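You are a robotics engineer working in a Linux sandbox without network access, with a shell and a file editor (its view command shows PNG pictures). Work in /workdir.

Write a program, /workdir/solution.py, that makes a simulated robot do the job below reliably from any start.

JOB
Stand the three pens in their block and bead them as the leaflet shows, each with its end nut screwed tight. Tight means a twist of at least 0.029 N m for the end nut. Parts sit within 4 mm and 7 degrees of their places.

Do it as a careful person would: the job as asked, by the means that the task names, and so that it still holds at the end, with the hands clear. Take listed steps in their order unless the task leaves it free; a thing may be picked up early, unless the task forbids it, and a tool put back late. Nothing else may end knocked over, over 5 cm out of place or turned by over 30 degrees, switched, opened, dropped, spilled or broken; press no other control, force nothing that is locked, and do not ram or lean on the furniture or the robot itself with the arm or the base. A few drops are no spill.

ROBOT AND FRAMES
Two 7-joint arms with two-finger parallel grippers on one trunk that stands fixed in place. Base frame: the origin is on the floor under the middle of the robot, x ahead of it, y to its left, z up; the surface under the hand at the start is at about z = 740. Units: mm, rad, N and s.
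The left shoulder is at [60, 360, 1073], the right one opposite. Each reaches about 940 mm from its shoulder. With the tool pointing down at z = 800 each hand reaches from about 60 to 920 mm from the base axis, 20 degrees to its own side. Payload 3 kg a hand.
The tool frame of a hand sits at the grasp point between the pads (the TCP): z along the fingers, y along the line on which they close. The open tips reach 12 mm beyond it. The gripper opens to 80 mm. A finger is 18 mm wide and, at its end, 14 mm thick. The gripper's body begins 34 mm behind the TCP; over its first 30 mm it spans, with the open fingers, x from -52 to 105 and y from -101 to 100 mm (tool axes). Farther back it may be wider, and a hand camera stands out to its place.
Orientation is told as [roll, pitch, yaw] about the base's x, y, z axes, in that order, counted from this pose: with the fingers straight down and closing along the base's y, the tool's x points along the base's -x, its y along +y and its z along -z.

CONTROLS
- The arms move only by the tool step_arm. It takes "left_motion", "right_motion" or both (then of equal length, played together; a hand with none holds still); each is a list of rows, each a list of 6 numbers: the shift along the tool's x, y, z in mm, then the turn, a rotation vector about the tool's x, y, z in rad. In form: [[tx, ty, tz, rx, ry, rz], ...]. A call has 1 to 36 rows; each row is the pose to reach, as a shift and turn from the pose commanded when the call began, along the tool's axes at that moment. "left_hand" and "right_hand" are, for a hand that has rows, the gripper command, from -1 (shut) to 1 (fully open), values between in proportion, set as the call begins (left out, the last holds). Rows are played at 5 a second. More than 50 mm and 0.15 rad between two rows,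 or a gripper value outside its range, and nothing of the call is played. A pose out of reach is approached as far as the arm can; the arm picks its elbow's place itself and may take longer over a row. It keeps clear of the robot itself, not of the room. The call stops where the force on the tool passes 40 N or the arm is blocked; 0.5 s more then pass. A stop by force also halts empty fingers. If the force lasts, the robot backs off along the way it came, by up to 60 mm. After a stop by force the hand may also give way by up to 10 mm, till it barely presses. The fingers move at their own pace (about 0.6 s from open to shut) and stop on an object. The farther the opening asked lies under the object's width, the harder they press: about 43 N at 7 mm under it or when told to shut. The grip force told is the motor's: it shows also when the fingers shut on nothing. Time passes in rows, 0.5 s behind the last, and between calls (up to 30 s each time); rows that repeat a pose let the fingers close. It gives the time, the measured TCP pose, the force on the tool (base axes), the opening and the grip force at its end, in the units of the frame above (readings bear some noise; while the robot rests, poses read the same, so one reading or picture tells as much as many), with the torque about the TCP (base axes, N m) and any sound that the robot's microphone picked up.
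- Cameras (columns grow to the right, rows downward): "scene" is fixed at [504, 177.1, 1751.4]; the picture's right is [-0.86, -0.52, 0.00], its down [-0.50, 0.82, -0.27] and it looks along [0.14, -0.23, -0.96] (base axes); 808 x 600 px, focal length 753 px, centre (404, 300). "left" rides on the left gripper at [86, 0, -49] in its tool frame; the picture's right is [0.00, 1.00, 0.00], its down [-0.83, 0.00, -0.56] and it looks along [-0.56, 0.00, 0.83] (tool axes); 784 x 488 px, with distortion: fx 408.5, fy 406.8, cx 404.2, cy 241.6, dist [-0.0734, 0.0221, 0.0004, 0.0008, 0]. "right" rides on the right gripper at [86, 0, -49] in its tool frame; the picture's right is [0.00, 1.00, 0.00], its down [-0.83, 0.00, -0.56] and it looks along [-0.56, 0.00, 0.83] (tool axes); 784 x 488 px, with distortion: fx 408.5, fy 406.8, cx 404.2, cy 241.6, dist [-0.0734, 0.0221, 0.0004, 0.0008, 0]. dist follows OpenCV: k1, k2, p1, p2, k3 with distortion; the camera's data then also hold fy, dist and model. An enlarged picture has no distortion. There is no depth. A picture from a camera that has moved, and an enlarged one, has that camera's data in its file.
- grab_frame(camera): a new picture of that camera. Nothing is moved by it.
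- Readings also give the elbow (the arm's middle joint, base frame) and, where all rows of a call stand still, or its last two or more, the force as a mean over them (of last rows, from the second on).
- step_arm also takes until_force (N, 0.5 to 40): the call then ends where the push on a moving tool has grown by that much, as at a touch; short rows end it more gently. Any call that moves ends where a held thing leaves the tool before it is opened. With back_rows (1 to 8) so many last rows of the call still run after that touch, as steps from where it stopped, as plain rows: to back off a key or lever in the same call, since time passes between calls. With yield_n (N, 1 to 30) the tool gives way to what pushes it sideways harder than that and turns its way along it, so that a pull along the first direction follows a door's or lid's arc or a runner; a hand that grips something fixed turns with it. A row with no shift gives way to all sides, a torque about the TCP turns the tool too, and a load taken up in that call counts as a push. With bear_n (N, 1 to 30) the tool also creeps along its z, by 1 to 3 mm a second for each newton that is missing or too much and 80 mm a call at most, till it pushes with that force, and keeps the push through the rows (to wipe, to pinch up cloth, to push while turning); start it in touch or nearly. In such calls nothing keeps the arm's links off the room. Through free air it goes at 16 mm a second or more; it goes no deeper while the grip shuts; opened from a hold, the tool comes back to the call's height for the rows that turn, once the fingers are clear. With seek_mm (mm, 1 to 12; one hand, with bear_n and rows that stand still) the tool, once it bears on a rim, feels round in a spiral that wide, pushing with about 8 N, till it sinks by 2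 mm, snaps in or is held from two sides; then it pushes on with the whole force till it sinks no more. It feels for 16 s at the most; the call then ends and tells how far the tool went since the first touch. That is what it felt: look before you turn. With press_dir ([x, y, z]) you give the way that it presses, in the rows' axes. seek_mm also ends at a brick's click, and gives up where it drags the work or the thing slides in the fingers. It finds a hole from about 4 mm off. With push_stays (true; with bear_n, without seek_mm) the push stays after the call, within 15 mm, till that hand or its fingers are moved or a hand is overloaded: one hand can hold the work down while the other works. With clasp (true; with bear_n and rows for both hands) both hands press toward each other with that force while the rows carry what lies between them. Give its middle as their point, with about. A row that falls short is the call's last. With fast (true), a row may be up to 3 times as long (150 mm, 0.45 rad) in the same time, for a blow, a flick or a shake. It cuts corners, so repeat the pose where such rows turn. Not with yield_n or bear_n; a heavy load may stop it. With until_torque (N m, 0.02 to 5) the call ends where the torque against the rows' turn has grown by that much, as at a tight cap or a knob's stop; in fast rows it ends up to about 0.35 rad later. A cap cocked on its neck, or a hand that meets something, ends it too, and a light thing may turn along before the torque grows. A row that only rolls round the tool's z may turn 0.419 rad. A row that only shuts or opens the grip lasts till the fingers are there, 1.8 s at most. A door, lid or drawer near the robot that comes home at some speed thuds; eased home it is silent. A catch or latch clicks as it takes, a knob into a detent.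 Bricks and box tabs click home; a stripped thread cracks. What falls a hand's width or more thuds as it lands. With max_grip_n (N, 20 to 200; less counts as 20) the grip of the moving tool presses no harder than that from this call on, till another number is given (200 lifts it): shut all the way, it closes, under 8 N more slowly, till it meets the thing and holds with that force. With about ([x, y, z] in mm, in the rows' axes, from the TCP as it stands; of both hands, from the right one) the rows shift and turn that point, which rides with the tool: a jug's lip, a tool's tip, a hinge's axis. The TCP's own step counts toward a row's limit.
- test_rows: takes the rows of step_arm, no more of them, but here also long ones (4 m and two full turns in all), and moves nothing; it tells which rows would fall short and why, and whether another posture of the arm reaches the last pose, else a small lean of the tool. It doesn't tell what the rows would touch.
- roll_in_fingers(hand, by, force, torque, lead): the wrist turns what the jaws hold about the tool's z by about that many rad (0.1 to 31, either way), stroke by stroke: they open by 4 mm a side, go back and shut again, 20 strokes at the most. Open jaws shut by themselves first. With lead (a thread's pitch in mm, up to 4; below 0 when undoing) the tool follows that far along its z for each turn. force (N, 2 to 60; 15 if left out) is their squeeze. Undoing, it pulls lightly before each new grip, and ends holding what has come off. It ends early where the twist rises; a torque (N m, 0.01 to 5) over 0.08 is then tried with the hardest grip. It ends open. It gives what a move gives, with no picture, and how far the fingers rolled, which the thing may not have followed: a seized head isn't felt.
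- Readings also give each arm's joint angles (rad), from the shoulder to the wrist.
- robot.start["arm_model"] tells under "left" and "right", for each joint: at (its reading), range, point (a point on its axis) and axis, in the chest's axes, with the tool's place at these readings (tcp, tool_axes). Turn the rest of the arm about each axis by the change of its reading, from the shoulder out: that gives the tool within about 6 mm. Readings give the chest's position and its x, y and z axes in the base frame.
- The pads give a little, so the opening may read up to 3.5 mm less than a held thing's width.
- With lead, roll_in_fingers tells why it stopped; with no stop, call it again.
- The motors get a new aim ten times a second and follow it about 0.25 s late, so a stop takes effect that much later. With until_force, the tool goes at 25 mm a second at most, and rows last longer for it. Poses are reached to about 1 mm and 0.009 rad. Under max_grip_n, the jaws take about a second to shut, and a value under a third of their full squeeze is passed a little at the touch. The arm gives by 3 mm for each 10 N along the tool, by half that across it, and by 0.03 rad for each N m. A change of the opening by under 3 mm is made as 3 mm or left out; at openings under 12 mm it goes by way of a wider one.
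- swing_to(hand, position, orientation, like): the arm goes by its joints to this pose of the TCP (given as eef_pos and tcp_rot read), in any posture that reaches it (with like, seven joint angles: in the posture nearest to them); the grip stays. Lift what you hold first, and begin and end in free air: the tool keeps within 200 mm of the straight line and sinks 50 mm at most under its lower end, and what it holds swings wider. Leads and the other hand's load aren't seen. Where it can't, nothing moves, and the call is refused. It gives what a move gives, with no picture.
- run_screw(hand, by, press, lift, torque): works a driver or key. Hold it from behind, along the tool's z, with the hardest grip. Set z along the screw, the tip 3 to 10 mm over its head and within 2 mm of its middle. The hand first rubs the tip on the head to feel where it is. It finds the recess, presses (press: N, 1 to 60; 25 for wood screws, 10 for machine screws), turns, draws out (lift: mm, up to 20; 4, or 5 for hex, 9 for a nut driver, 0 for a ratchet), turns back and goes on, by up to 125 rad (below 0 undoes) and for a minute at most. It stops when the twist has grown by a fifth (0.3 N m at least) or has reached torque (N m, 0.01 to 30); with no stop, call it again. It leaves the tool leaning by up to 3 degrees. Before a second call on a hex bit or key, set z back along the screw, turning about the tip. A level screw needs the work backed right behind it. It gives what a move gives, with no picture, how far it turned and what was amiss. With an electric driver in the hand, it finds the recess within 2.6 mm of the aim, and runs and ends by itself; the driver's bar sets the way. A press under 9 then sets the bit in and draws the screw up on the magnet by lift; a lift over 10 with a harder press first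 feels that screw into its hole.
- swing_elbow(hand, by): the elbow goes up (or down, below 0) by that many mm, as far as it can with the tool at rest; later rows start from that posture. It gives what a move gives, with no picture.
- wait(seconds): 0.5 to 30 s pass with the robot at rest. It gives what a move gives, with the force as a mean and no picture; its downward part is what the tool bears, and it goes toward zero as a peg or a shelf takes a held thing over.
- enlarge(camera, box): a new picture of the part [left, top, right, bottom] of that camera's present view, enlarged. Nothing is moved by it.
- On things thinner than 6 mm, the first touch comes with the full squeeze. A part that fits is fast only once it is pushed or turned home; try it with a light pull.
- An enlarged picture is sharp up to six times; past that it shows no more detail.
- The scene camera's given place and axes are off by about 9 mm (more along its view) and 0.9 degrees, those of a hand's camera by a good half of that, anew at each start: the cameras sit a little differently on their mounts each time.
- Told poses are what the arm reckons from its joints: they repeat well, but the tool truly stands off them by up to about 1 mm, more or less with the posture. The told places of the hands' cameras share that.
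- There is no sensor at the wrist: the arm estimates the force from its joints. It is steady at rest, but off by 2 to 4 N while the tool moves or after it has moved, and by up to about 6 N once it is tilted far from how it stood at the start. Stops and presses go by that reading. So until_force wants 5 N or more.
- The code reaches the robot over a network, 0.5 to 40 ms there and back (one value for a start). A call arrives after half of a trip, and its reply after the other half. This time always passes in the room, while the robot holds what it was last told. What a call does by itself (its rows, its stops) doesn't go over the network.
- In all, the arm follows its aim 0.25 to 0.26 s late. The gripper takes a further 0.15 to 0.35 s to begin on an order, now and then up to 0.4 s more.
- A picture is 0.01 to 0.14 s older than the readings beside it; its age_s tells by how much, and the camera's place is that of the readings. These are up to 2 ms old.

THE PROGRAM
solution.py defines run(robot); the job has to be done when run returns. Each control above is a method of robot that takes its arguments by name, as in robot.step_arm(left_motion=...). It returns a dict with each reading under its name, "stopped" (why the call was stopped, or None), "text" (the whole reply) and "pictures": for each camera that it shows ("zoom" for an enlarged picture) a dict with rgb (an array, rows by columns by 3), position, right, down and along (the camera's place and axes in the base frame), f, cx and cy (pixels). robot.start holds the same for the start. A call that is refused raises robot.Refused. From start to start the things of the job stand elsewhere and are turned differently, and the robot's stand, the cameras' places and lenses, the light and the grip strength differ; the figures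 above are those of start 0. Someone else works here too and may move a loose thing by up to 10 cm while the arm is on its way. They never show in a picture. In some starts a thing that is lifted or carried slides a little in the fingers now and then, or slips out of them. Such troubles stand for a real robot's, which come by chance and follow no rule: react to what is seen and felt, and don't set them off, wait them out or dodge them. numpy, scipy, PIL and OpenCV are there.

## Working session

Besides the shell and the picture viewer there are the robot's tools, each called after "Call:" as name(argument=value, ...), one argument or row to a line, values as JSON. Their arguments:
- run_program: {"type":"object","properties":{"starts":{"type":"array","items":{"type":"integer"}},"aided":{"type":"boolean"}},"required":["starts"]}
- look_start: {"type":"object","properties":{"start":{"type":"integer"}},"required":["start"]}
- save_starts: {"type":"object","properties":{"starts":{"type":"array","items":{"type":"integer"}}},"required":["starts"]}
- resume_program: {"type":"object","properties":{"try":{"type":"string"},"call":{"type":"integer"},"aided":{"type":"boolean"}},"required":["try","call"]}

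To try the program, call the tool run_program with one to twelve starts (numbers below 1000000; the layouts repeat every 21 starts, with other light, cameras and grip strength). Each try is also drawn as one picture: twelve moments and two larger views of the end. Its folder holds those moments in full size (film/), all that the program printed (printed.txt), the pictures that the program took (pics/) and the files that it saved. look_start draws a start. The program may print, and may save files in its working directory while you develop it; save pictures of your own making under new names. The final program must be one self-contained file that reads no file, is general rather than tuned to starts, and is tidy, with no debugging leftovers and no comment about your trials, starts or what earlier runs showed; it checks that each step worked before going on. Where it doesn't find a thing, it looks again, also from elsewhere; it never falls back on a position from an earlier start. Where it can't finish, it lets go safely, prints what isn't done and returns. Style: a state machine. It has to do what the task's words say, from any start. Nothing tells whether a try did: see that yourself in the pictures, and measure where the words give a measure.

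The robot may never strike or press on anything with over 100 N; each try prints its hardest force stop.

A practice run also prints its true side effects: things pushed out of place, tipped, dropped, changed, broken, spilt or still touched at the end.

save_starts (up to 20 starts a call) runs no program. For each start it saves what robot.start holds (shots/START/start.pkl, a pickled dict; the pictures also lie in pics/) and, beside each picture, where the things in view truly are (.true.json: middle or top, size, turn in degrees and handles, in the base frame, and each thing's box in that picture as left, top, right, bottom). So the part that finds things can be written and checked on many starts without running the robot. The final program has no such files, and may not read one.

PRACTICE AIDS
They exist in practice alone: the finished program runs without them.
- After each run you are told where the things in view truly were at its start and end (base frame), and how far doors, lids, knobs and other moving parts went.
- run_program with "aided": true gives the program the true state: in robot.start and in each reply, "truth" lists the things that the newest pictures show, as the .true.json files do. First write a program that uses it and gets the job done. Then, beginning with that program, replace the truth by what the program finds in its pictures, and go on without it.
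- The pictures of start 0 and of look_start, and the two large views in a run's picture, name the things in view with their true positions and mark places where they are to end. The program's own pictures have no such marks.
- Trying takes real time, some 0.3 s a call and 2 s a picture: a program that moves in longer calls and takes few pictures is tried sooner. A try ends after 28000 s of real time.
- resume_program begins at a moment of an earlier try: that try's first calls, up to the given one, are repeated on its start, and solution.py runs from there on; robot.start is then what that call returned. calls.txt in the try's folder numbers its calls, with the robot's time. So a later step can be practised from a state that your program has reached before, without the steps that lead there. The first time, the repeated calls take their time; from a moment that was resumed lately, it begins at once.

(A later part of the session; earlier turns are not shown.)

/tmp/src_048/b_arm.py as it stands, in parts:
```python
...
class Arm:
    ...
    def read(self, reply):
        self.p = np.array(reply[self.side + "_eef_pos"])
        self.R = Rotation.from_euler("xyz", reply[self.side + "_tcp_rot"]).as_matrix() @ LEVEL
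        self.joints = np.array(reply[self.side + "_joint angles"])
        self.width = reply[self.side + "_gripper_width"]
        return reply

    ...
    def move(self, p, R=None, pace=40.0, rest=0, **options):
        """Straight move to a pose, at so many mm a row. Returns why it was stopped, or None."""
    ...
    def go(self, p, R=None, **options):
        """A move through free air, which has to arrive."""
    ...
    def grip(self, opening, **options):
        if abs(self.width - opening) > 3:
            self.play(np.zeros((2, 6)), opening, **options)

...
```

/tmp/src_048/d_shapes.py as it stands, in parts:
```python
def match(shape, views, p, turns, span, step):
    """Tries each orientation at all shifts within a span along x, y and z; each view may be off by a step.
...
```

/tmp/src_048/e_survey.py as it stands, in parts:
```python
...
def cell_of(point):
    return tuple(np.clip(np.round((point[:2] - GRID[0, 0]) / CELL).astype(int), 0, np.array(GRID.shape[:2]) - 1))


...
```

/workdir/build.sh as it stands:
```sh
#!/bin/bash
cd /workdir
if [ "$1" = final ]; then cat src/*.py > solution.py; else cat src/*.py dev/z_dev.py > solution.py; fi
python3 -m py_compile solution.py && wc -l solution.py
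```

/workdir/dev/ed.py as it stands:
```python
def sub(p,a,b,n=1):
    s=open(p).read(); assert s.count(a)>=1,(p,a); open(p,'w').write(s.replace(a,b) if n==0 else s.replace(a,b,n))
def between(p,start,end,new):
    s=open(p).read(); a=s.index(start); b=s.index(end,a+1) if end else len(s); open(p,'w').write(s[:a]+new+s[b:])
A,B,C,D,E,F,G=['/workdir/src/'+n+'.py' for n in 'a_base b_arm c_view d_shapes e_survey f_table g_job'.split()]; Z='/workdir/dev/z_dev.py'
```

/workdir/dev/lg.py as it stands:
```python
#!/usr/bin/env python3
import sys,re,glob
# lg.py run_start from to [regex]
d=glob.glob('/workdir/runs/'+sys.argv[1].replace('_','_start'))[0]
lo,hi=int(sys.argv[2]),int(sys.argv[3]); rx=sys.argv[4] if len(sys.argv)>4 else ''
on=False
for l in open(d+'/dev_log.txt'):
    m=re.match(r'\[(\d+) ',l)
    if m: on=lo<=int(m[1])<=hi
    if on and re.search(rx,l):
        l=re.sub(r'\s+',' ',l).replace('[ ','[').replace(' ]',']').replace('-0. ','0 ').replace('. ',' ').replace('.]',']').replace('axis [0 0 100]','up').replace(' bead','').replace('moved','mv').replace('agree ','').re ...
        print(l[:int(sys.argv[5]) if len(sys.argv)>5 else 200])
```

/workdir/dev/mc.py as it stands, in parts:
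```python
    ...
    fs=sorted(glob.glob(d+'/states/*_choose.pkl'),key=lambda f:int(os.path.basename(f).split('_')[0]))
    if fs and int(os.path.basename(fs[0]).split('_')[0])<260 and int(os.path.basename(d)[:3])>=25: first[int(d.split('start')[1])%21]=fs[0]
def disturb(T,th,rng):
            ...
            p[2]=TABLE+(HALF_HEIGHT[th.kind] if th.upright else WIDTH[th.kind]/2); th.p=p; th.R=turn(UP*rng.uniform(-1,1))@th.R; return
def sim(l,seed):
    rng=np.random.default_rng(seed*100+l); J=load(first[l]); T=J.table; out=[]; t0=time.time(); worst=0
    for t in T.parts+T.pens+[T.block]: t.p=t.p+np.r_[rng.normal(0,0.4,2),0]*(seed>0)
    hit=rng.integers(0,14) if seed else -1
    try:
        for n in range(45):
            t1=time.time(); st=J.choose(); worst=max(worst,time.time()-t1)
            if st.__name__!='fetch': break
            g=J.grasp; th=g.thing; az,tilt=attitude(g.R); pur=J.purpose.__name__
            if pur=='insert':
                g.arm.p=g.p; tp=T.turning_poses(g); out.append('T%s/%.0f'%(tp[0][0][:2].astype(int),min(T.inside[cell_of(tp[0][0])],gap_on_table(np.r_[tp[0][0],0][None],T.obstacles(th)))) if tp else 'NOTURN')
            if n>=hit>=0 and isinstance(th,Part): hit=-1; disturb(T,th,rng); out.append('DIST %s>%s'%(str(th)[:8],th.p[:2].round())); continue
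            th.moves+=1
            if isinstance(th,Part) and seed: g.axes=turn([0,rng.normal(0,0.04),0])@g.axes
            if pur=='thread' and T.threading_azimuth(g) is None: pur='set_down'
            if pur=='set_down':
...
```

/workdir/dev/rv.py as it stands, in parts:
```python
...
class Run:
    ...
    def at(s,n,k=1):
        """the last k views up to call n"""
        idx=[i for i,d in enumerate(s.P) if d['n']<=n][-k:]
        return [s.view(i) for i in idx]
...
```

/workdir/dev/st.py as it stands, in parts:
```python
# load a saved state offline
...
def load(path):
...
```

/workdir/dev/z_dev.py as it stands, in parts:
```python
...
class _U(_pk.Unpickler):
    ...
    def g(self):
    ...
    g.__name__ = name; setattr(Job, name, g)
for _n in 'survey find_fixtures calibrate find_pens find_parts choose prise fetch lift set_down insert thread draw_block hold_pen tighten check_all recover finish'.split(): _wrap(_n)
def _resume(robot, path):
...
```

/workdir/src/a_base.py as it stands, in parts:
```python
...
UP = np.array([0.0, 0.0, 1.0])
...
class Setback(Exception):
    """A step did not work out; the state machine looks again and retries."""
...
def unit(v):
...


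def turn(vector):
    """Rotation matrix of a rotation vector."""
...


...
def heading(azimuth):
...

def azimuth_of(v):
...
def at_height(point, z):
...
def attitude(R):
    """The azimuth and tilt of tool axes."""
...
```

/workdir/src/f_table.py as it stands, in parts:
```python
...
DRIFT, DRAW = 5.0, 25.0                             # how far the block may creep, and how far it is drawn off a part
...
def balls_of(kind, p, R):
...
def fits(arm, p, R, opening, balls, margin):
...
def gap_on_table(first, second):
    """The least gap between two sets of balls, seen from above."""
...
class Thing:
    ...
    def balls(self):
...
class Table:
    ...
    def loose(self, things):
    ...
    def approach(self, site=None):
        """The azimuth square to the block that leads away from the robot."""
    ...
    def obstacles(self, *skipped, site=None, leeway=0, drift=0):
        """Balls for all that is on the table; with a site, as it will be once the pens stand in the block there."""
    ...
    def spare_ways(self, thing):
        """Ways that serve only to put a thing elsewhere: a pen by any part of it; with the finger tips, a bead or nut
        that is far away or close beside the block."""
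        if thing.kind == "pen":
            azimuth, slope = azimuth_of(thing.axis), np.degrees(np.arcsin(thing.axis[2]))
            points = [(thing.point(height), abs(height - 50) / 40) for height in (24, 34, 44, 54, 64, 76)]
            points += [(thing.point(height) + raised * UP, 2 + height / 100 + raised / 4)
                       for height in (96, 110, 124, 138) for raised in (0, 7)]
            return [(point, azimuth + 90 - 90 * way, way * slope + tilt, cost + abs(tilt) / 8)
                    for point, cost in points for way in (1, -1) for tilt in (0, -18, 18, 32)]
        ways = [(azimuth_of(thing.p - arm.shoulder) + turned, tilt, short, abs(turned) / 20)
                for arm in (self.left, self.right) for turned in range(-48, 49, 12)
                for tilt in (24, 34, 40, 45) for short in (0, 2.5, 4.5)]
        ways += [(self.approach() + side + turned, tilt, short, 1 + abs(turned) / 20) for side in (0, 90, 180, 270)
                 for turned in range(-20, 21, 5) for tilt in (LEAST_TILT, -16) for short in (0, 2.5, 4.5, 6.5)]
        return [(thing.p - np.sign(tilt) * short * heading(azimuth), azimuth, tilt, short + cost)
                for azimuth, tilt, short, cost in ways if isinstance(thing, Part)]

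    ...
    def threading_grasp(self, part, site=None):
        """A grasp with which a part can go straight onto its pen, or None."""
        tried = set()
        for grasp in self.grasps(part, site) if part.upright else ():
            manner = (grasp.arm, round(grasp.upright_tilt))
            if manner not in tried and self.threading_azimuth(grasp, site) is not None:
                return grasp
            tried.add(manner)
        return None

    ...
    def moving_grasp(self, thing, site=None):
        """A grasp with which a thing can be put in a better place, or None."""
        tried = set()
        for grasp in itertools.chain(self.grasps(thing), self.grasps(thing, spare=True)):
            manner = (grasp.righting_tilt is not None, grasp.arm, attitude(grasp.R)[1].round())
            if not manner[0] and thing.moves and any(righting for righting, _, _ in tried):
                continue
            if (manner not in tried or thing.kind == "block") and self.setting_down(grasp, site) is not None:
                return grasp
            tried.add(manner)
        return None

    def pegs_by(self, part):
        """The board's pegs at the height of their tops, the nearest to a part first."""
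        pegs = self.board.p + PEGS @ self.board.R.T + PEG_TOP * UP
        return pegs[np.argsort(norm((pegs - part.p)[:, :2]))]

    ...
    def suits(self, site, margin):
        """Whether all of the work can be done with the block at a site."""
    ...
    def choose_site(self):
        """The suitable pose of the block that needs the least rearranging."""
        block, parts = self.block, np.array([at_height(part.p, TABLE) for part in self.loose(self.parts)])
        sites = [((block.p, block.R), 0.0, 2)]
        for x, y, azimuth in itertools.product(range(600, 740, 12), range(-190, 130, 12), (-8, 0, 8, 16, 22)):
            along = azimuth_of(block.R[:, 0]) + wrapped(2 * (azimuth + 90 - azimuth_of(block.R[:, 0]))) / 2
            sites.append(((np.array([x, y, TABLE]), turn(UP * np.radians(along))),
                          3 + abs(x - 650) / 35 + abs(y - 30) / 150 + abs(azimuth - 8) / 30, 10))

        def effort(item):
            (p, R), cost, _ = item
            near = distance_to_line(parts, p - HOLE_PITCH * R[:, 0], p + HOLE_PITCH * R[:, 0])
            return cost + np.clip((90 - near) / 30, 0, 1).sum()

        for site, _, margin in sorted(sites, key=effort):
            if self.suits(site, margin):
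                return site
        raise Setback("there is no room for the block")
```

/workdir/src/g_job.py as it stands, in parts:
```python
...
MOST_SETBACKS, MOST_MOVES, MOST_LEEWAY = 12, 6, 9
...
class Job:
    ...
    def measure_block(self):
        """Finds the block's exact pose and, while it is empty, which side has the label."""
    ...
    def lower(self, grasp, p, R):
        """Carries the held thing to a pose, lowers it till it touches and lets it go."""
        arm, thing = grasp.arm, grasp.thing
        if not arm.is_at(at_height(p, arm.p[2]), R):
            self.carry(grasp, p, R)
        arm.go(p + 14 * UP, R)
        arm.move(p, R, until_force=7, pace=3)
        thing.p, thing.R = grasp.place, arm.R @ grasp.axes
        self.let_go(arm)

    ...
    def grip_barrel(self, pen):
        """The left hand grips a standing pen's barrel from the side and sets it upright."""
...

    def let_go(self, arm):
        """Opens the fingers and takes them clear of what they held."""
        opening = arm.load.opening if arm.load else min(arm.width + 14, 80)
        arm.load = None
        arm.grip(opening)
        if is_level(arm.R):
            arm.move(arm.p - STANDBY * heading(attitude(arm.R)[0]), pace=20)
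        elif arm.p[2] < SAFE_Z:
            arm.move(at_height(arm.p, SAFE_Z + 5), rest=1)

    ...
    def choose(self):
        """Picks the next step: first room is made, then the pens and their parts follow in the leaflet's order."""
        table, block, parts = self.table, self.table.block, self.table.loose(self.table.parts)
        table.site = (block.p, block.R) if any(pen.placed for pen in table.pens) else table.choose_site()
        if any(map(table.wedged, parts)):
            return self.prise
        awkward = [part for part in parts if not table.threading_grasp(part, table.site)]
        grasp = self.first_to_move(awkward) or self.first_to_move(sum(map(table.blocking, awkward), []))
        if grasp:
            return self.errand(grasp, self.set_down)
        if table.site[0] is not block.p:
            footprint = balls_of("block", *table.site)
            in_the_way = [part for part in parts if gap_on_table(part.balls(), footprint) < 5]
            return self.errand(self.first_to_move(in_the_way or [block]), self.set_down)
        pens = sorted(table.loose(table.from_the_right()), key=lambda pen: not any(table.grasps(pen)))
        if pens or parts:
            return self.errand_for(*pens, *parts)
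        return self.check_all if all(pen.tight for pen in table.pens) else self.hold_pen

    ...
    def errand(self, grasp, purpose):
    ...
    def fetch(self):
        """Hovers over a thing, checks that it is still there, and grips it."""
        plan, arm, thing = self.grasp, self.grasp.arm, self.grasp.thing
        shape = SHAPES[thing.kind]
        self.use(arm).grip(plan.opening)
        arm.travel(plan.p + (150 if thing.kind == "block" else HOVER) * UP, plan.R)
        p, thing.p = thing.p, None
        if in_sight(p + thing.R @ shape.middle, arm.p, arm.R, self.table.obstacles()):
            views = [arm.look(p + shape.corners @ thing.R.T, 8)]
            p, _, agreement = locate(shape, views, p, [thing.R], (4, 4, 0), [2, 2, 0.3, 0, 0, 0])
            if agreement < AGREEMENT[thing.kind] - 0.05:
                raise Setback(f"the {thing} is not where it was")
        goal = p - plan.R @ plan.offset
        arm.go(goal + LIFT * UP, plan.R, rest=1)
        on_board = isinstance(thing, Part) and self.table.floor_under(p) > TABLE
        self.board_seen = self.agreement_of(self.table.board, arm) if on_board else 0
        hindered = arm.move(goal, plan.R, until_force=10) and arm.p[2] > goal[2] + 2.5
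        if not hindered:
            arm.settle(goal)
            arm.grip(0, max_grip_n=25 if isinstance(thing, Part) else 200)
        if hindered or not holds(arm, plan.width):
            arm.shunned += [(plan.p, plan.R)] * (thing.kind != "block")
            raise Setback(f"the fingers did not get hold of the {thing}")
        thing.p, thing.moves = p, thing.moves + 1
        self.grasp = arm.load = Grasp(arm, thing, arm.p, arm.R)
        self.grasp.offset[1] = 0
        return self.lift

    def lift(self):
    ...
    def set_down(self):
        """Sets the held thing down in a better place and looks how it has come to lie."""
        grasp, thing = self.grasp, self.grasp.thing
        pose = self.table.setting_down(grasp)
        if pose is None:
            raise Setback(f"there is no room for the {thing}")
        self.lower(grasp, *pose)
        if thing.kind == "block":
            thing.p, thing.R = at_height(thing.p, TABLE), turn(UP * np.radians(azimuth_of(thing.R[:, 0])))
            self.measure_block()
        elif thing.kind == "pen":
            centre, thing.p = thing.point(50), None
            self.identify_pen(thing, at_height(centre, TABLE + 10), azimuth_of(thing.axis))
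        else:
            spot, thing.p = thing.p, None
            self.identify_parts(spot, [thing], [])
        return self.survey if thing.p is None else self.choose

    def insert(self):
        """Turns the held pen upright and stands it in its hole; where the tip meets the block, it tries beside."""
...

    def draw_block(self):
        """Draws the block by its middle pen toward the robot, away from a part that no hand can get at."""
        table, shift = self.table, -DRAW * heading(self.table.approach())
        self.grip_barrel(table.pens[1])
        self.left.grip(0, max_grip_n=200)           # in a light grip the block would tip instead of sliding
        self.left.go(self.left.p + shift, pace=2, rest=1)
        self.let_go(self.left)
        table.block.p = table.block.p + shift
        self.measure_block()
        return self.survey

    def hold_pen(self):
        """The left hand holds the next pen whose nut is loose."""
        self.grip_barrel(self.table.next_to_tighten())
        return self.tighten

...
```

View /workdir/runs/054_start114/film.png

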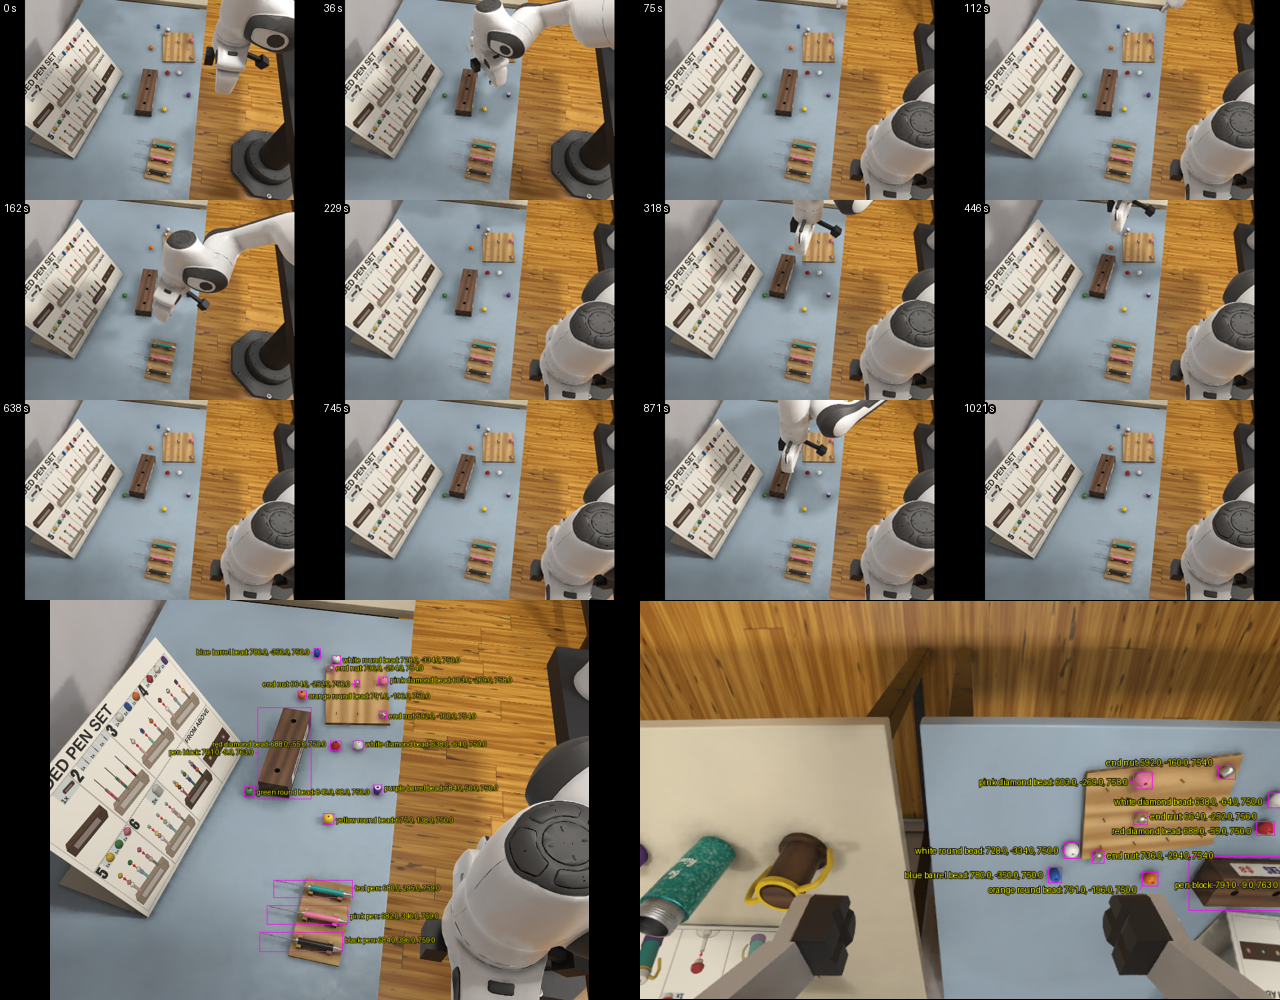

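```bash
cd /workdir && python3 - <<'E'
import sys; sys.path.insert(0,'dev')
from ed import *
between(F,'''        """Ways that serve only to put a thing elsewhere''','''        if thing.kind == "pen":
            azimuth, slope''','''        """Ways that serve only to put a thing elsewhere: the block by an end, a pen by any part of it and, with the
        finger tips, a bead or nut that is far away or close beside the block."""
        if thing.kind == "block":
            ends = [azimuth_of(thing.R[:, 0]) + turned for turned in (0, 180)]
            return [(thing.anchor - off * heading(azimuth), azimuth, tilt, off / 10 + tilt / 10) for azimuth in ends
                    for off, tilt in ((45, 0), (45, 16), (75, 0), (75, 16), (75, 32), (92, 32), (92, 45))]
''')
sub(F,'''                for azimuth, tilt, short, cost in ways if isinstance(thing, Part)]''','''                for azimuth, tilt, short, cost in ways]''')
sub(F,'''        for grasp in itertools.chain(self.grasps(thing), self.grasps(thing, spare=True)):
            manner = (grasp.righting''','''        for grasp in itertools.chain(self.grasps(thing), self.grasps(thing, spare=True) if thing is not self.block else ()):
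            manner = (grasp.righting''')
sub(F,'''        tried = set()
        for grasp in itertools.chain(self.grasps(thing), self.grasps(thing, spare=True) if thing is not self.block else ()):
''','''        tried, spare = set(), () if thing is self.block else self.grasps(thing, spare=True)
        for grasp in itertools.chain(self.grasps(thing), spare):
''')
sub(F,'''    def pegs_by(self, part):''','''    def dragging(self, grasp):
        """A shift that slides the block, held by an end, past as few parts as may be to where it can be lifted."""
        block, twin, fixed = self.block, copy.copy(self.block), self.obstacles(self.block, *self.parts)
        found = []
        for length, azimuth in itertools.product(range(25, 151, 25), range(105, 256, 15)):
            shift = length * heading(azimuth)
            swept = np.vstack([balls_of("block", block.p + share * shift, block.R)[::2] for share in (0.3, 0.6, 1)])
            if gap_on_table(swept, fixed) > 2 and min(self.inside[cell_of(ball)] for ball in swept[::7]) > 12:
                pushed = sum(gap_on_table(swept, part.balls()) < 2 for part in self.loose(self.parts))
                found.append((length + 100 * pushed, shift))
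        for _, shift in sorted(found, key=lambda item: item[0]):
            twin.p = block.p + shift - 12 * unit(shift)             # with some reach to spare
            if any(self.grasps(twin)) and fits(grasp.arm, grasp.p + shift, grasp.R, 80, fixed, 2):
                return shift
        return None

    def pegs_by(self, part):''')
sub(F,'''        """The suitable pose of the block that needs the least rearranging."""''','''        """The suitable pose of the block that needs the least rearranging, or None."""''')
sub(F,'''        for site, _, margin in sorted(sites, key=effort):
            if self.suits(site, margin):
                return site
        raise Setback("there is no room for the block")''','''        return next((site for site, _, margin in sorted(sites, key=effort) if self.suits(site, margin)), None)''')
sub(G,'''        if any(map(table.wedged, parts)):
''','''        if table.site is None:
            grasps = (grasp for grasp in table.grasps(block, spare=True) if table.dragging(grasp) is not None)
            return self.errand(next(grasps, None) if block.moves < MOST_MOVES else None, self.drag_block)
        if any(map(table.wedged, parts)):
''')
sub(G,'''        self.grasp.offset[1] = 0
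        return self.lift
''','''        self.grasp.offset[1] = 0
        return self.purpose if self.purpose == self.drag_block else self.lift
''')
between(G,'''    def draw_block(self):''','''    def hold_pen(self):''','''    def drag_block(self):
        """Slides the empty block, held by an end, to where a hand can lift it."""
        shift = self.table.dragging(self.grasp)
        if shift is None:
            raise Setback("there is no room for the block")
        self.slide_block(self.grasp.arm, shift)
        return self.survey

    def draw_block(self):
        """Draws the block by its middle pen toward the robot, away from a part that no hand can get at."""
        self.grip_barrel(self.table.pens[1])
        self.left.grip(0, max_grip_n=200)           # in a light grip the block would tip instead of sliding
        self.slide_block(self.left, -DRAW * heading(self.table.approach()))
        return self.survey

''')
sub(G,'''    def let_go(self, arm):''','''    def slide_block(self, arm, shift):
        """Shifts a hand that holds the block along the table, lets go and checks that the block has followed."""
        block, start, arm.load = self.table.block, arm.p, None
        arm.move(start + shift, pace=2.5, rest=1, until_force=25)
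        block.p = block.p + at_height(arm.p - start, 0)
        self.let_go(arm)
        self.measure_block()

    def let_go(self, arm):''')
sub(G,'''        arm.go(p + 14 * UP, R)
        arm.move(p, R, until_force=7, pace=3)''','''        arm.go(p + 14 * UP, R, until_force=20)
        arm.move(p, R, until_force=7, pace=3)''')
sub(Z,'draw_block hold_pen','drag_block draw_block hold_pen')
E
./build.sh; awk 'length>120' src/*.py; cat > /tmp/t4.py <<'E'
import os; os.environ['OMP_NUM_THREADS']=os.environ['OPENBLAS_NUM_THREADS']='1'
import sys,time; sys.path.insert(0,'dev')
from st import *
for x,y,az in ((791,-9,-93),(820,-20,-93),(840,-40,-80),(800,60,-93),(830,-100,0),(800,0,-45),(800,-10,45)):
    job=load('runs/054_start114/states/259_choose.pkl'); T=job.table; T.block.p=np.array([x,y,740.]); T.block.R=turn(UP*np.radians(az)); t=time.time()
    try:
        st=job.choose(); g=job.grasp
        print(x,y,az,'gap',round(gap_on_table(T.block.balls(),T.obstacles(T.block,*T.parts))),g.thing, g.arm.side, g.p, np.round(attitude(g.R)), job.purpose.__name__, T.dragging(g) if job.purpose==job.drag_block else '', round(time.time()-t))
    except Setback as e: print(x,y,az,'gap',round(gap_on_table(T.block.balls(),T.obstacles(T.block,*T.parts))),e,round(time.time()-t))
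E
python3 /tmp/t4.py
```

```text
2044 solution.py
791 -9 -93 gap 35 pen block right [788.64 -53.94 776.  ] [87.  0.] drag_block [-24.15  -6.47   0.  ] 12
820 -20 -93 gap 43 pen block right [817.64 -64.94 776.  ] [87. 16.] drag_block [-50.   0.   0.] 11
840 -40 -80 gap 32 pen block left [826.98  33.86 776.  ] [-80.  32.] drag_block [-72.44  19.41   0.  ] 11
800 60 -93 gap 67 red diamond bead right [687.46 -55.49 753.5 ] [210.   0.] set_down  2
830 -100 0 gap 3 pen block right [ 785. -100.  776.] [0. 0.] drag_block [-53.03  53.03   0.  ] 12
800 0 -45 gap 29 pen block left [768.18  31.82 776.  ] [-45.   0.] drag_block [-12.94  48.3    0.  ] 11
800 -10 45 gap 6 pen block right [768.18 -41.82 776.  ] [45.  0.] drag_block [-48.3   12.94   0.  ] 15
```

```bash
cd /workdir && echo "/workdir/runs/054_start114/states/259_choose.pkl 520" > dev/resume.txt
```

```text
(no output)
```

Call:
resume_program(
  try="runs/054_start114",
  call=259,
  aided=true,
)

```text
start 114: the program ran to its end; ended at 726 s after 282 calls; force stops 1, the hardest at 40 N; side effects: none; picture: runs/055_start114/film.png
truly, at the start (base frame, mm): pen block middle [757.0, 73.0, 763.0], turned -87.0 degrees; pink pen middle [682.0, 346.0, 759.0], turned -92.0 degrees; white round bead middle [728.0, -334.0, 750.0], turned 53.0 degrees; red diamond bead middle [689.0, -55.0, 750.0], turned 179.0 degrees; yellow round bead middle [675.0, 138.0, 750.0], turned 169.0 degrees; teal pen middle [680.0, 295.0, 759.0], turned -92.0 degrees; blue barrel bead middle [780.0, -350.0, 750.0], turned -86.0 degrees; white diamond bead middle [638.0, -64.0, 750.0], turned -47.0 degrees; green round bead middle [849.0, 98.0, 750.0], turned -74.0 degrees; black pen middle [684.0, 396.0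, 759.0], turned -92.0 degrees; orange round bead middle [791.0, -196.0, 750.0], turned 142.0 degrees; purple barrel bead middle [584.0, 50.0, 750.0], turned -169.0 degrees; pink diamond bead middle [603.0, -269.0, 758.0], turned -27.0 degrees; end nut middle [664.0, -252.0, 756.0], turned -82.0 degrees; end nut middle [592.0, -160.0, 754.0], turned -135.0 degrees; end nut middle [736.0, -294.0, 754.0], turned -97.0 degrees
truly, at the end (base frame, mm): pen block middle [684.0, 49.0, 763.0], turned -68.0 degrees; pink pen middle [682.0, 348.0, 759.0], turned -92.0 degrees; white round bead middle [728.0, -334.0, 750.0], turned 53.0 degrees; red diamond bead middle [787.0, -260.0, 750.0], turned 178.0 degrees; yellow round bead middle [666.0, 200.0, 750.0], turned 169.0 degrees; teal pen middle [680.0, 298.0, 759.0], turned -92.0 degrees; blue barrel bead middle [780.0, -350.0, 750.0], turned -86.0 degrees; white diamond bead middle [638.0, -64.0, 750.0], turned -47.0 degrees; green round bead middle [765.0, 138.0, 750.0], turned -164.0 degrees; black pen middle [710.0, -16.0, 822.0], turned -75.0 degrees; orange round bead middle [791.0, -196.0, 750.0], turned 142.0 degrees; purple barrel bead middle [584.0, 50.0, 750.0], turned -169.0 degrees; pink diamond bead middle [603.0, -269.0, 758.0], turned -27.0 degrees; end nut middle [665.0, -252.0, 756.0], turned -82.0 degrees; end nut middle [642.0, -377.0, 748.0], turned -58.0 degrees; end nut middle [704.0, -376.0, 748.0], turned -79.0 degrees
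The black pen stands.
['n'] > _S['until']: raise RuntimeError('enough')
                                                  ^^^^^^^^^^^^^^^^^^^^^^^^^^^^
RuntimeError: enough
```

```bash
cd /workdir && python3 dev/lg.py 055_114 259 1350 '^\[\d+ \d+s\] (fetch|drag|insert|SETB|  STOP|  off|  NOTE|  SOUND|  block)|pen block' 170 | head -30
```

```text
[259 0s] fetch pen block right [788.8 -54.1 775.2] [87 0] off [45 0 36] 
[265 359s] loc 1 [790.5 -8.9 762.4] mv [-0.7 0.3 0] up 0.96 | pen block err [-0.5 0.1 -0.6] t 0 
[270 367s] drag_block 
[279 381s] loc 2 [765.5 -8.9 762.9] mv [-0.2 -0.4 0.5] up 0.97 | pen block err [-0.5 -0.9 -0.1] t 0 
[300 412s] loc 2 [765.8 -9.2 762.2] mv [-4.2 0.8 -1] up 0.97 | pen block err [-0.2 -1.2 -0.8] t 0 
[315 432s] fetch red diamond right [686.9 -55.5 755.1] [180 -12] off [0.5 0 4.9] 
[340 468s] fetch yellow round left [674 137.9 753.5] [165 0] off [0 0 2.7] 
[366 502s] fetch steel nut right [589.8 -159.4 764.2] [133.6 -25] off [2.2 0 9.9] 
[392 539s] fetch steel nut right [734.8 -294.3 761.5] [172.5 0] off [0 0 6.6] 
[418 568s] fetch steel nut right [703.5 -381 756.2] [202.4 -25] off [2.2 0 9.9] 
[443 601s] fetch pen block right [765.8 -9.2 775] [266.9 0] off [0 0 36] 
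[450 612s] loc 1 [765.3 -8.4 762.4] mv [-0.5 0.8 0.2] up 0.97 | pen block err [-0.7 -0.4 -0.6] t 0 
[456 620s] set_down pen block right [765.3 -8.9 774.7] [266.7 0] off [-0.5 0 35.5] 
[470 639s] loc 2 [684.5 49.7 762.2] mv [0.3 0 -1] up 0.95 | pen block err [0.5 0.7 -0.8] t 0 
[470 639s] fetch green round left [847.6 98.4 755.1] [165 -12] off [0.5 0 4.3] 
[496 672s] fetch black pen left [666.3 396.9 761.6] [-2.4 -11.6] off [-55.5 0 14] 
[509 692s] insert black pen left [667.7 397.6 761.7] [-2.6 -11.4] off [-55.6 0.2 14.9] 
[528 714s] block 0.86 
[541 726s] loc 2 [685.1 49.8 762.6] mv [0.6 0 0.3] up 0.91 | pen block err [1.1 0.8 -0.4] t 0 
```

```bash
cd /workdir && python3 - <<'E'
import glob,re,collections
n=0; C=collections.Counter(); 
for d in sorted(glob.glob('runs/0*_start*')):
    if int(d[5:8])<27: continue
    try: L=open(d+'/printed.txt').read().split('\n'); first=open(d+'/dev_log.txt').readline()
    except: continue
    if not first.startswith('[0 '): continue
    n+=1; done=0
    for l in L:
        if l.startswith('The '): done+=1
        m=re.match(r'Setback in (\w+): the (.*) is not where it was',l)
        if m:
            k=m[2].split()[-1]; C[(k,m[1])]+=1
            if 'block' in l or 'pen' in l: print(d[5:],done,l[:80])
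print(n,C)
E
```

```text
027_start16 14 Setback in thread: the rod of the black pen is not where it was
027_start3 12 Setback in thread: the rod of the pink pen is not where it was
029_start1 4 Setback in thread: the rod of the teal pen is not where it was
034_start72 0 Setback in fetch: the pen block is not where it was
042_start63 2 Setback in insert: the block is not where it was
042_start63 2 Setback in insert: the block is not where it was
042_start63 2 Setback in insert: the block is not where it was
042_start63 2 Setback in insert: the block is not where it was
042_start64 2 Setback in insert: the block is not where it was
042_start64 2 Setback in insert: the block is not where it was
042_start64 2 Setback in insert: the block is not where it was
042_start64 2 Setback in insert: the block is not where it was
042_start64 2 Setback in insert: the block is not where it was
042_start64 2 Setback in insert: the block is not where it was
042_start64 2 Setback in insert: the block is not where it was
042_start64 2 Setback in insert: the block is not where it was
042_start64 2 Setback in insert: the block is not where it was
042_start64 2 Setback in insert: the block is not where it was
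042_start64 2 Setback in insert: the block is not where it was
042_start64 2 Setback in insert: the block is not where it was
048_start107 1 Setback in insert: the block is not where it was
68 Counter({('bead', 'fetch'): 20, ('block', 'insert'): 17, ('nut', 'fetch'): 9, ('pen', 'thread'): 3, ('block', 'fetch'): 1})
```

```bash
cd /workdir && python3 - <<'E'
import sys; sys.path.insert(0,'dev')
from ed import *
M='dev/mc.py'
sub(M,'''def sim(l,seed):''','''def disturb_block(T,rng):
    b=T.block
    for _ in range(400):
        p=b.p+rng.uniform(50,100)*heading(rng.uniform(0,360)); R=turn(UP*rng.uniform(-0.3,0.3))@b.R; balls=balls_of('block',p,R)
        if min(T.inside[cell_of(x)] for x in balls)<5 or gap_on_table(balls,T.obstacles(b))<3: continue
        b.p,b.R=p,R; return 'BDIST %s/%.0f'%(p[:2].round(),azimuth_of(R[:,0]))
    return 'nodist'
def sim(l,seed):''')
sub(M,'''    try:
        for n in range(45):''','''    if seed>=100: hit=-1; out.append(disturb_block(T,rng))
    try:
        for n in range(45):''')
sub(M,'''            if st.__name__!='fetch': break''','''            if st.__name__=='draw_block': T.block.p=T.block.p-DRAW*heading(T.approach()); out.append('DRAW'); continue
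            if st.__name__!='fetch': break
            if J.purpose==J.drag_block: T.block.p=T.block.p+T.dragging(J.grasp); T.block.moves+=1; out.append('DRAG>%s'%T.block.p[:2].round()); continue''')
sub(M,"if fs and int(","if fs and len(fs)>3 and int(")
E
(python3 dev/mc.py 100,101 0 2 3 4 5 6 7 8 9 10 > /tmp/mc_a.txt & python3 dev/mc.py 100,101 11 12 13 14 15 16 17 18 19 20 1 > /tmp/mc_b.txt; wait) & sleep 575; cat /tmp/mc_a.txt /tmp/mc_b.txt | wc -l
```

```text
37
```

```bash
cd /workdir && sleep 120; cat /tmp/mc_a.txt /tmp/mc_b.txt | wc -l; cat /tmp/mc_a.txt /tmp/mc_b.txt | sed -E 's/T\[[0-9 ]+\]\/[0-9]+ //g' | grep -E 'BAD|DRAG|DRAW|NOTURN|lee [1-9]' | cut -c1-230
```

```text
42
ok  4 100 BDIST [699. 380.]/-84 DRAG>[687. 402.] mv:steel_nu.r.87 mv:steel_nu.r.21 mv:steel_nu.r.89 mv:steel_nu.r.23 BLOCK>[648. -46.]/-0 lee 0 40s worst 6s
ok  9 100 BDIST [819. -64.]/-104 DRAG>[766. -11.] mv:red_diam.r.0 mv:yellow_r.l.0 mv:steel_nu.r.17 mv:steel_nu.r.86 mv:steel_nu.r.21 BLOCK>[696.  38.]/16 mv:green_ro.l.0 lee 0 46s worst 10s
ok  2 101 BDIST [780.  11.]/-94 DRAG>[774.  35.] mv:green_ro.r.0 mv:steel_nu.r.19 BLOCK>[684.  38.]/8 mv:white_di.r.0 mv:yellow_r.r.0 lee 0 50s worst 14s
ok  14 100 BDIST [797.  -4.]/9 DRAG>[753.  21.] mv:blue_bar.r.18 mv:red_diam.r.0 BLOCK>[660.  50.]/8 mv:yellow_r.r.0 lee 0 40s worst 10s
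ok  13 101 BDIST [813. -83.]/7 DRAG>[795. -66.] mv:white_di.r.0 mv:green_ro.r.74 mv:green_ro.r.7 BLOCK>[ 672. -106.]/8 mv:purple_b.r.0 lee 0 55s worst 12s
ok  14 101 BDIST [788. -14.]/-8 DRAG>[766.  -2.] mv:blue_bar.r.18 mv:red_diam.r.0 BLOCK>[660.  50.]/8 lee 0 37s worst 10s
```

```bash
cd /workdir && for s in 115 116; do n=$(grep -n 'does not go onto' runs/054_start$s/dev_log.txt | head -1 | sed -E 's/^[0-9]+:\[([0-9]+).*/\1/'); python3 dev/lg.py 054_$s $((n-50)) $n 'fetch|thread|STOP|loc' 150 | tail -17; echo; done
```

```text
[914 1196s] loc 1 [694.8 76.6 750.9] mv [-0.1 0.1 0.1] axis [2 2.7 99.9] 0.78 | yellow round err [0.8 0.6 0.9] t 0 
[916 1198s] loc 1 [694.8 76.8 780.3] mv [-0.1 0.1 -0] axis [2 2.3 100] 0.83 | yellow round err [0.8 0.8 0.3] t 0 
[916 1198s] thread yellow round left [695.1 76.6 754.9] [30 -12.1] off [0.6 0 4.1] 
[923 1206s] loc 2 [603 59.3 873.5] mv [0.8 1.9 0.2] axis [-0.8 -1.1 100] 0.84 | red diamond err [-1 0.3 13.5] t 0 
[924 1206s] loc 1 [622.2 99.8 934.9] mv [-0.1 -0.1 1.3] axis [5.7 1.1 99.8] 0.96 | yellow round err [-0.8 0.8 0.9] t 13 
[929 1212s] STOP step_arm stopped in row 3 (left hand): until_force [603 58.9 909.6] 
[931 1212s] loc 1 [602.9 59.1 860.8] mv [-0.1 0.1 0.3] axis [-0.4 0.3 100] 0.72 | red diamond err [-1.1 0.1 0.8] t 0 
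[937 1216s] loc 2 [603.2 58.6 873.2] mv [1.7 1.8 0] axis [-1.4 -1.6 100] 0.83 | red diamond err [-0.8 -0.4 13.2] t 0 
[938 1216s] loc 1 [620.6 99.8 934.1] mv [-0.1 -0.1 0.4] axis [-0.8 3.8 99.9] 0.76 | yellow round err [-1.4 0.8 0.1] t 17 
[944 1223s] STOP step_arm stopped in row 4 (left hand): until_force [602.7 58.4 909.1] 
[946 1224s] loc 1 [602.9 60 859.8] mv [-0.1 1.6 -0.4] axis [-0.3 -0.5 100] 0.72 | red diamond err [-0.1 0 -0.2] t 0 
[952 1228s] loc 2 [602.3 59.9 873.4] mv [0.2 1.9 0.1] axis [-1 -0.6 100] 0.83 | red diamond err [-0.7 -0.1 13.4] t 0 
[953 1228s] loc 1 [620.1 100.2 935.5] mv [-0.1 -0.1 0.4] axis [-0.3 3.5 99.9] 0.75 | yellow round err [-0.9 0.2 0.5] t 17 
[957 1232s] STOP step_arm stopped in row 3 (left hand): until_force [601.7 59.6 909.3] 
[959 1233s] loc 1 [602.3 60.1 860] mv [-0.1 0.7 -0.4] axis [-1.1 0.9 100] 0.72 | red diamond err [-0.7 0.1 0] t 1 

[535 648s] loc 1 [756.9 82.8 750.7] mv [0 0.1 -0.6] axis [2.1 0.2 100] 0.78 | yellow round err [0.9 0.8 0.7] t 0 
[537 650s] loc 1 [756.6 83 780.9] mv [0 0 0] axis [2.1 0.2 100] 0.78 | yellow round err [0.6 0 0.9] t 0 
[537 650s] thread yellow round left [757 82.7 753.6] [15.1 -0.3] off [-0.1 0 2.3] 
[546 660s] loc 2 [636.9 95.1 873.3] mv [-1.6 -0.6 0.9] axis [1.1 0.2 100] 0.81 | red diamond err [-0.1 0.1 13.3] t 0 
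[547 660s] loc 1 [659.4 134.5 933.2] mv [0 0 -0.3] axis [3 -0.8 100] 0.66 | yellow round err [-0.6 0.5 0.2] t 14 
[552 665s] STOP step_arm stopped in row 4 (left hand): until_force [637.1 95.4 903.3] 
[554 666s] loc 1 [636.7 94.7 860.2] mv [-0.4 -0.5 -0.1] axis [0 -0.2 100] 0.77 | red diamond err [-0.3 0.7 0.2] t 0 
[560 670s] loc 2 [636.9 95.2 872.9] mv [-1.4 -2.1 0.5] axis [1 1.6 100] 0.81 | red diamond err [-0.1 0.2 12.9] t 0 
[561 670s] loc 1 [661 134.6 933.9] mv [0 0 -0.3] axis [2.9 -0.5 100] 0.64 | yellow round err [-1 0.6 0.9] t 14 
[567 676s] STOP step_arm stopped in row 3 (left hand): until_force [637.2 95.6 910.1] 
[569 677s] loc 1 [637.8 93.6 857.9] mv [0.7 -1.8 -2] axis [0 0.2 100] 0.70 | red diamond err [0.8 -0.4 -2.1] t 0 
[575 681s] loc 2 [636.9 94.5 873.3] mv [-2.6 -1.1 0.9] axis [1.8 0.2 100] 0.80 | red diamond err [-0.1 -0.5 13.3] t 0 
[576 681s] loc 1 [660.8 133.1 932.8] mv [0 0 -0.2] axis [3.7 0.2 99.9] 0.62 | yellow round err [-0.2 0.1 0.8] t 14 
[580 685s] STOP step_arm stopped in row 2 (left hand): until_force [637.7 94.2 910.1] 
[582 686s] loc 1 [636.4 94.8 860.1] mv [-0.8 0 -0.2] axis [0.1 -0.7 100] 0.77 | red diamond err [-0.6 -0.2 0.1] t 0 
```

Call:
run_program(
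  starts=[124,125,126,127,128,129,130,131,132,133,134,135],
  aided=true,
)

```text
start 124: the program ran to its end; ended at 1666 s after 1208 calls; force stops 0; side effects: none; picture: runs/056_start124/film.png
truly, at the start (base frame, mm): pen block middle [719.0, 156.0, 763.0], turned -163.0 degrees; pink pen middle [759.0, 332.0, 759.0], turned -99.0 degrees; white round bead middle [604.0, -259.0, 750.0], turned 109.0 degrees; red diamond bead middle [784.0, 58.0, 750.0], turned -130.0 degrees; yellow round bead middle [784.0, -148.0, 758.0], turned 3.0 degrees; teal pen middle [751.0, 281.0, 759.0], turned -99.0 degrees; blue barrel bead middle [839.0, -321.0, 750.0], turned 147.0 degrees; white diamond bead middle [641.0, 20.0, 750.0], turned 61.0 degrees; green round bead middle [714.0, -5.0, 750.0], turned 78.0 degrees; black pen middle [767.0, 381.0, 759.0], turned -99.0 degrees; orange round bead middle [878.0, -152.0, 750.0], turned 134.0 degrees; purple barrel bead middle [765.0, -55.0, 750.0], turned 6.0 degrees; pink diamond bead middle [582.0, -195.0, 750.0], turned 148.0 degrees; end nut middle [730.0, -219.0, 756.0], turned -90.0 degrees; end nut middle [730.0, -171.0, 756.0], turned -90.0 degrees; end nut middle [780.0, -267.0, 756.0], turned -90.0 degrees
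truly, at the end (base frame, mm): pen block middle [625.0, 25.0, 763.0], turned -82.0 degrees; pink pen middle [616.0, 94.0, 822.0], turned -71.0 degrees; white round bead middle [616.0, 93.0, 840.0], turned -136.0 degrees; red diamond bead middle [616.0, 93.0, 860.0], turned 30.0 degrees; yellow round bead middle [616.0, 92.0, 880.0], turned -31.0 degrees; teal pen middle [627.0, 25.0, 822.0], turned -69.0 degrees; blue barrel bead middle [628.0, 25.0, 840.0], turned -171.0 degrees; white diamond bead middle [628.0, 25.0, 860.0], turned -71.0 degrees; green round bead middle [629.0, 25.0, 880.0], turned -69.0 degrees; black pen middle [636.0, -45.0, 822.0], turned -94.0 degrees; orange round bead middle [636.0, -46.0, 840.0], turned -36.0 degrees; purple barrel bead middle [636.0, -47.0, 860.0], turned -116.0 degrees; pink diamond bead middle [637.0, -47.0, 880.0], turned 145.0 degrees; end nut middle [616.0, 92.0, 898.0], turned -94.0 degrees; end nut middle [637.0, -47.0, 898.0], turned -69.0 degrees; end nut middle [629.0, 25.0, 898.0], turned -25.0 degrees
The black pen stands.
The teal pen stands.
The pink pen stands.
The white round bead is on the pink pen.
The blue barrel bead is on the teal pen.
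The orange round bead is on the black pen.
Setback in fetch: the red diamond bead is not where it was
The red diamond bead is on the pink pen.
The white diamond bead is on the teal pen.
The purple barrel bead is on the black pen.
The yellow round bead is on the pink pen.
Setback in thread: the green round bead does not go onto the rod
The green round bead is on the teal pen.
The pink diamond bead is on the black pen.
The steel nut is on the pink pen.
Setback in thread: the right arm did not get to [ 728. -160.  807.]: stopped in row 5 (right hand): the held thing left the tool; the commanded pose is now the measured one
The steel nut is on the teal pen.
The steel nut is on the black pen.
The nut on the black pen is tight.
The nut on the teal pen is tight.
The nut on the pink pen is tight.
The three pens are beaded and their nuts are tight.

start 125: the program ran to its end; ended at 1414 s after 1015 calls; force stops 0; side effects: none; picture: runs/056_start125/film.png
truly, at the start (base frame, mm): pen block middle [675.0, 125.0, 763.0], turned 142.0 degrees; pink pen middle [831.0, 312.0, 759.0], turned -89.0 degrees; white round bead middle [586.0, -286.0, 750.0], turned -22.0 degrees; red diamond bead middle [646.0, -49.0, 750.0], turned 126.0 degrees; yellow round bead middle [803.0, -134.0, 758.0], turned 69.0 degrees; teal pen middle [833.0, 261.0, 759.0], turned -89.0 degrees; blue barrel bead middle [869.0, -236.0, 750.0], turned 163.0 degrees; white diamond bead middle [711.0, -98.0, 758.0], turned -142.0 degrees; green round bead middle [814.0, -36.0, 750.0], turned -118.0 degrees; black pen middle [830.0, 362.0, 759.0], turned -89.0 degrees; orange round bead middle [687.0, -361.0, 750.0], turned -3.0 degrees; purple barrel bead middle [808.0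, 77.0, 750.0], turned -59.0 degrees; pink diamond bead middle [641.0, -232.0, 750.0], turned -115.0 degrees; end nut middle [730.0, -219.0, 756.0], turned -90.0 degrees; end nut middle [730.0, -171.0, 756.0], turned -90.0 degrees; end nut middle [780.0, -267.0, 756.0], turned -90.0 degrees
truly, at the end (base frame, mm): pen block middle [638.0, 26.0, 763.0], turned 90.0 degrees; pink pen middle [638.0, -45.0, 822.0], turned -103.0 degrees; red diamond bead middle [638.0, -45.0, 860.0], turned -12.0 degrees; yellow round bead middle [638.0, -45.0, 880.0], turned 96.0 degrees; teal pen middle [638.0, 25.0, 822.0], turned -78.0 degrees; blue barrel bead middle [639.0, 25.0, 840.0], turned -162.0 degrees; white diamond bead middle [639.0, 25.0, 860.0], turned 89.0 degrees; green round bead middle [639.0, 25.0, 880.0], turned -141.0 degrees; black pen middle [639.0, 95.0, 822.0], turned -105.0 degrees; orange round bead middle [639.0, 94.0, 840.0], turned 37.0 degrees; purple barrel bead middle [640.0, 94.0, 860.0], turned -18.0 degrees; pink diamond bead middle [640.0, 94.0, 880.0], turned -47.0 degrees; end nut middle [638.0, -45.0, 898.0], turned -109.0 degrees; end nut middle [639.0, 94.0, 898.0], turned -104.0 degrees; end nut middle [638.0, 25.0, 898.0], turned -52.0 degrees; handle ring middle [740.0, -730.0, 790.0], turned -70.0 degrees
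Setback in fetch: the red diamond bead is not where it was
The pink pen stands.
The teal pen stands.
The black pen stands.
The white round bead is on the pink pen.
The blue barrel bead is on the teal pen.
The orange round bead is on the black pen.
The red diamond bead is on the pink pen.
The white diamond bead is on the teal pen.
The purple barrel bead is on the black pen.
The yellow round bead is on the pink pen.
The green round bead is on the teal pen.
The pink diamond bead is on the black pen.
The steel nut is on the pink pen.
The steel nut is on the teal pen.
The steel nut is on the black pen.
The nut on the pink pen is tight.
The nut on the teal pen is tight.
The nut on the black pen is tight.
The three pens are beaded and their nuts are tight.

start 126: the program ran to its end; ended at 1328 s after 948 calls; force stops 0; side effects: none; picture: runs/056_start126/film.png
truly, at the start (base frame, mm): pen block middle [709.0, 71.0, 763.0], turned 20.0 degrees; pink pen middle [728.0, 247.0, 759.0], turned -84.0 degrees; white round bead middle [741.0, -403.0, 750.0], turned 113.0 degrees; red diamond bead middle [597.0, -187.0, 750.0], turned -127.0 degrees; yellow round bead middle [657.0, -129.0, 750.0], turned 132.0 degrees; teal pen middle [734.0, 196.0, 759.0], turned -84.0 degrees; blue barrel bead middle [642.0, -338.0, 750.0], turned -41.0 degrees; white diamond bead middle [592.0, -61.0, 750.0], turned 68.0 degrees; green round bead middle [720.0, -40.0, 750.0], turned 43.0 degrees; black pen middle [723.0, 296.0, 759.0], turned -84.0 degrees; orange round bead middle [913.0, -250.0, 750.0], turned -35.0 degrees; purple barrel bead middle [770.0, -60.0, 750.0], turned -160.0 degrees; pink diamond bead middle [625.0, -282.0, 750.0], turned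 180.0 degrees; end nut middle [787.0, -275.0, 756.0], turned -95.0 degrees; end nut middle [791.0, -227.0, 756.0], turned -95.0 degrees; end nut middle [834.0, -341.0, 754.0], turned 91.0 degrees
truly, at the end (base frame, mm): pen block middle [648.0, 50.0, 763.0], turned 107.0 degrees; pink pen middle [668.0, -19.0, 822.0], turned -84.0 degrees; white round bead middle [668.0, -20.0, 840.0], turned 134.0 degrees; red diamond bead middle [668.0, -21.0, 860.0], turned -114.0 degrees; yellow round bead middle [668.0, -22.0, 880.0], turned 86.0 degrees; teal pen middle [650.0, 50.0, 822.0], turned -85.0 degrees; blue barrel bead middle [650.0, 51.0, 840.0], turned 25.0 degrees; white diamond bead middle [651.0, 50.0, 860.0], turned 72.0 degrees; green round bead middle [652.0, 51.0, 880.0], turned -77.0 degrees; black pen middle [628.0, 117.0, 822.0], turned -86.0 degrees; orange round bead middle [628.0, 116.0, 840.0], turned -90.0 degrees; purple barrel bead middle [628.0, 116.0, 860.0], turned 101.0 degrees; pink diamond bead middle [627.0, 116.0, 880.0], turned -163.0 degrees; end nut middle [652.0, 51.0, 898.0], turned -60.0 degrees; end nut middle [668.0, -22.0, 898.0], turned -100.0 degrees; end nut middle [627.0, 116.0, 898.0], turned -107.0 degrees
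The pink pen stands.
The teal pen stands.
The black pen stands.
The white round bead is on the pink pen.
The blue barrel bead is on the teal pen.
The orange round bead is on the black pen.
The red diamond bead is on the pink pen.
The white diamond bead is on the teal pen.
The purple barrel bead is on the black pen.
The yellow round bead is on the pink pen.
The green round bead is on the teal pen.
The pink diamond bead is on the black pen.
The steel nut is on the pink pen.
The steel nut is on the teal pen.
The steel nut is on the black pen.
The nut on the pink pen is tight.
The nut on the teal pen is tight.
The nut on the black pen is tight.
The three pens are beaded and their nuts are tight.

start 127: the program ran to its end; ended at 1516 s after 1052 calls; force stops 0; side effects: none; picture: runs/056_start127/film.png
truly, at the start (base frame, mm): pen block middle [734.0, 130.0, 763.0], turned -179.0 degrees; pink pen middle [665.0, 296.0, 759.0], turned -89.0 degrees; white round bead middle [620.0, -401.0, 750.0], turned 119.0 degrees; red diamond bead middle [711.0, -132.0, 758.0], turned -160.0 degrees; yellow round bead middle [785.0, -16.0, 750.0], turned 64.0 degrees; teal pen middle [666.0, 245.0, 759.0], turned -89.0 degrees; blue barrel bead middle [606.0, -266.0, 758.0], turned -73.0 degrees; white diamond bead middle [651.0, 46.0, 750.0], turned 147.0 degrees; green round bead middle [806.0, -68.0, 750.0], turned 139.0 degrees; black pen middle [663.0, 346.0, 759.0], turned -89.0 degrees; orange round bead middle [837.0, -380.0, 750.0], turned -174.0 degrees; purple barrel bead middle [828.0, -136.0, 750.0], turned 33.0 degrees; pink diamond bead middle [605.0, -220.0, 758.0], turned -103.0 degrees; end nut middle [654.0, -231.0, 756.0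], turned -103.0 degrees; end nut middle [693.0, -197.0, 755.0], turned -130.0 degrees; end nut middle [692.0, -290.0, 756.0], turned -103.0 degrees
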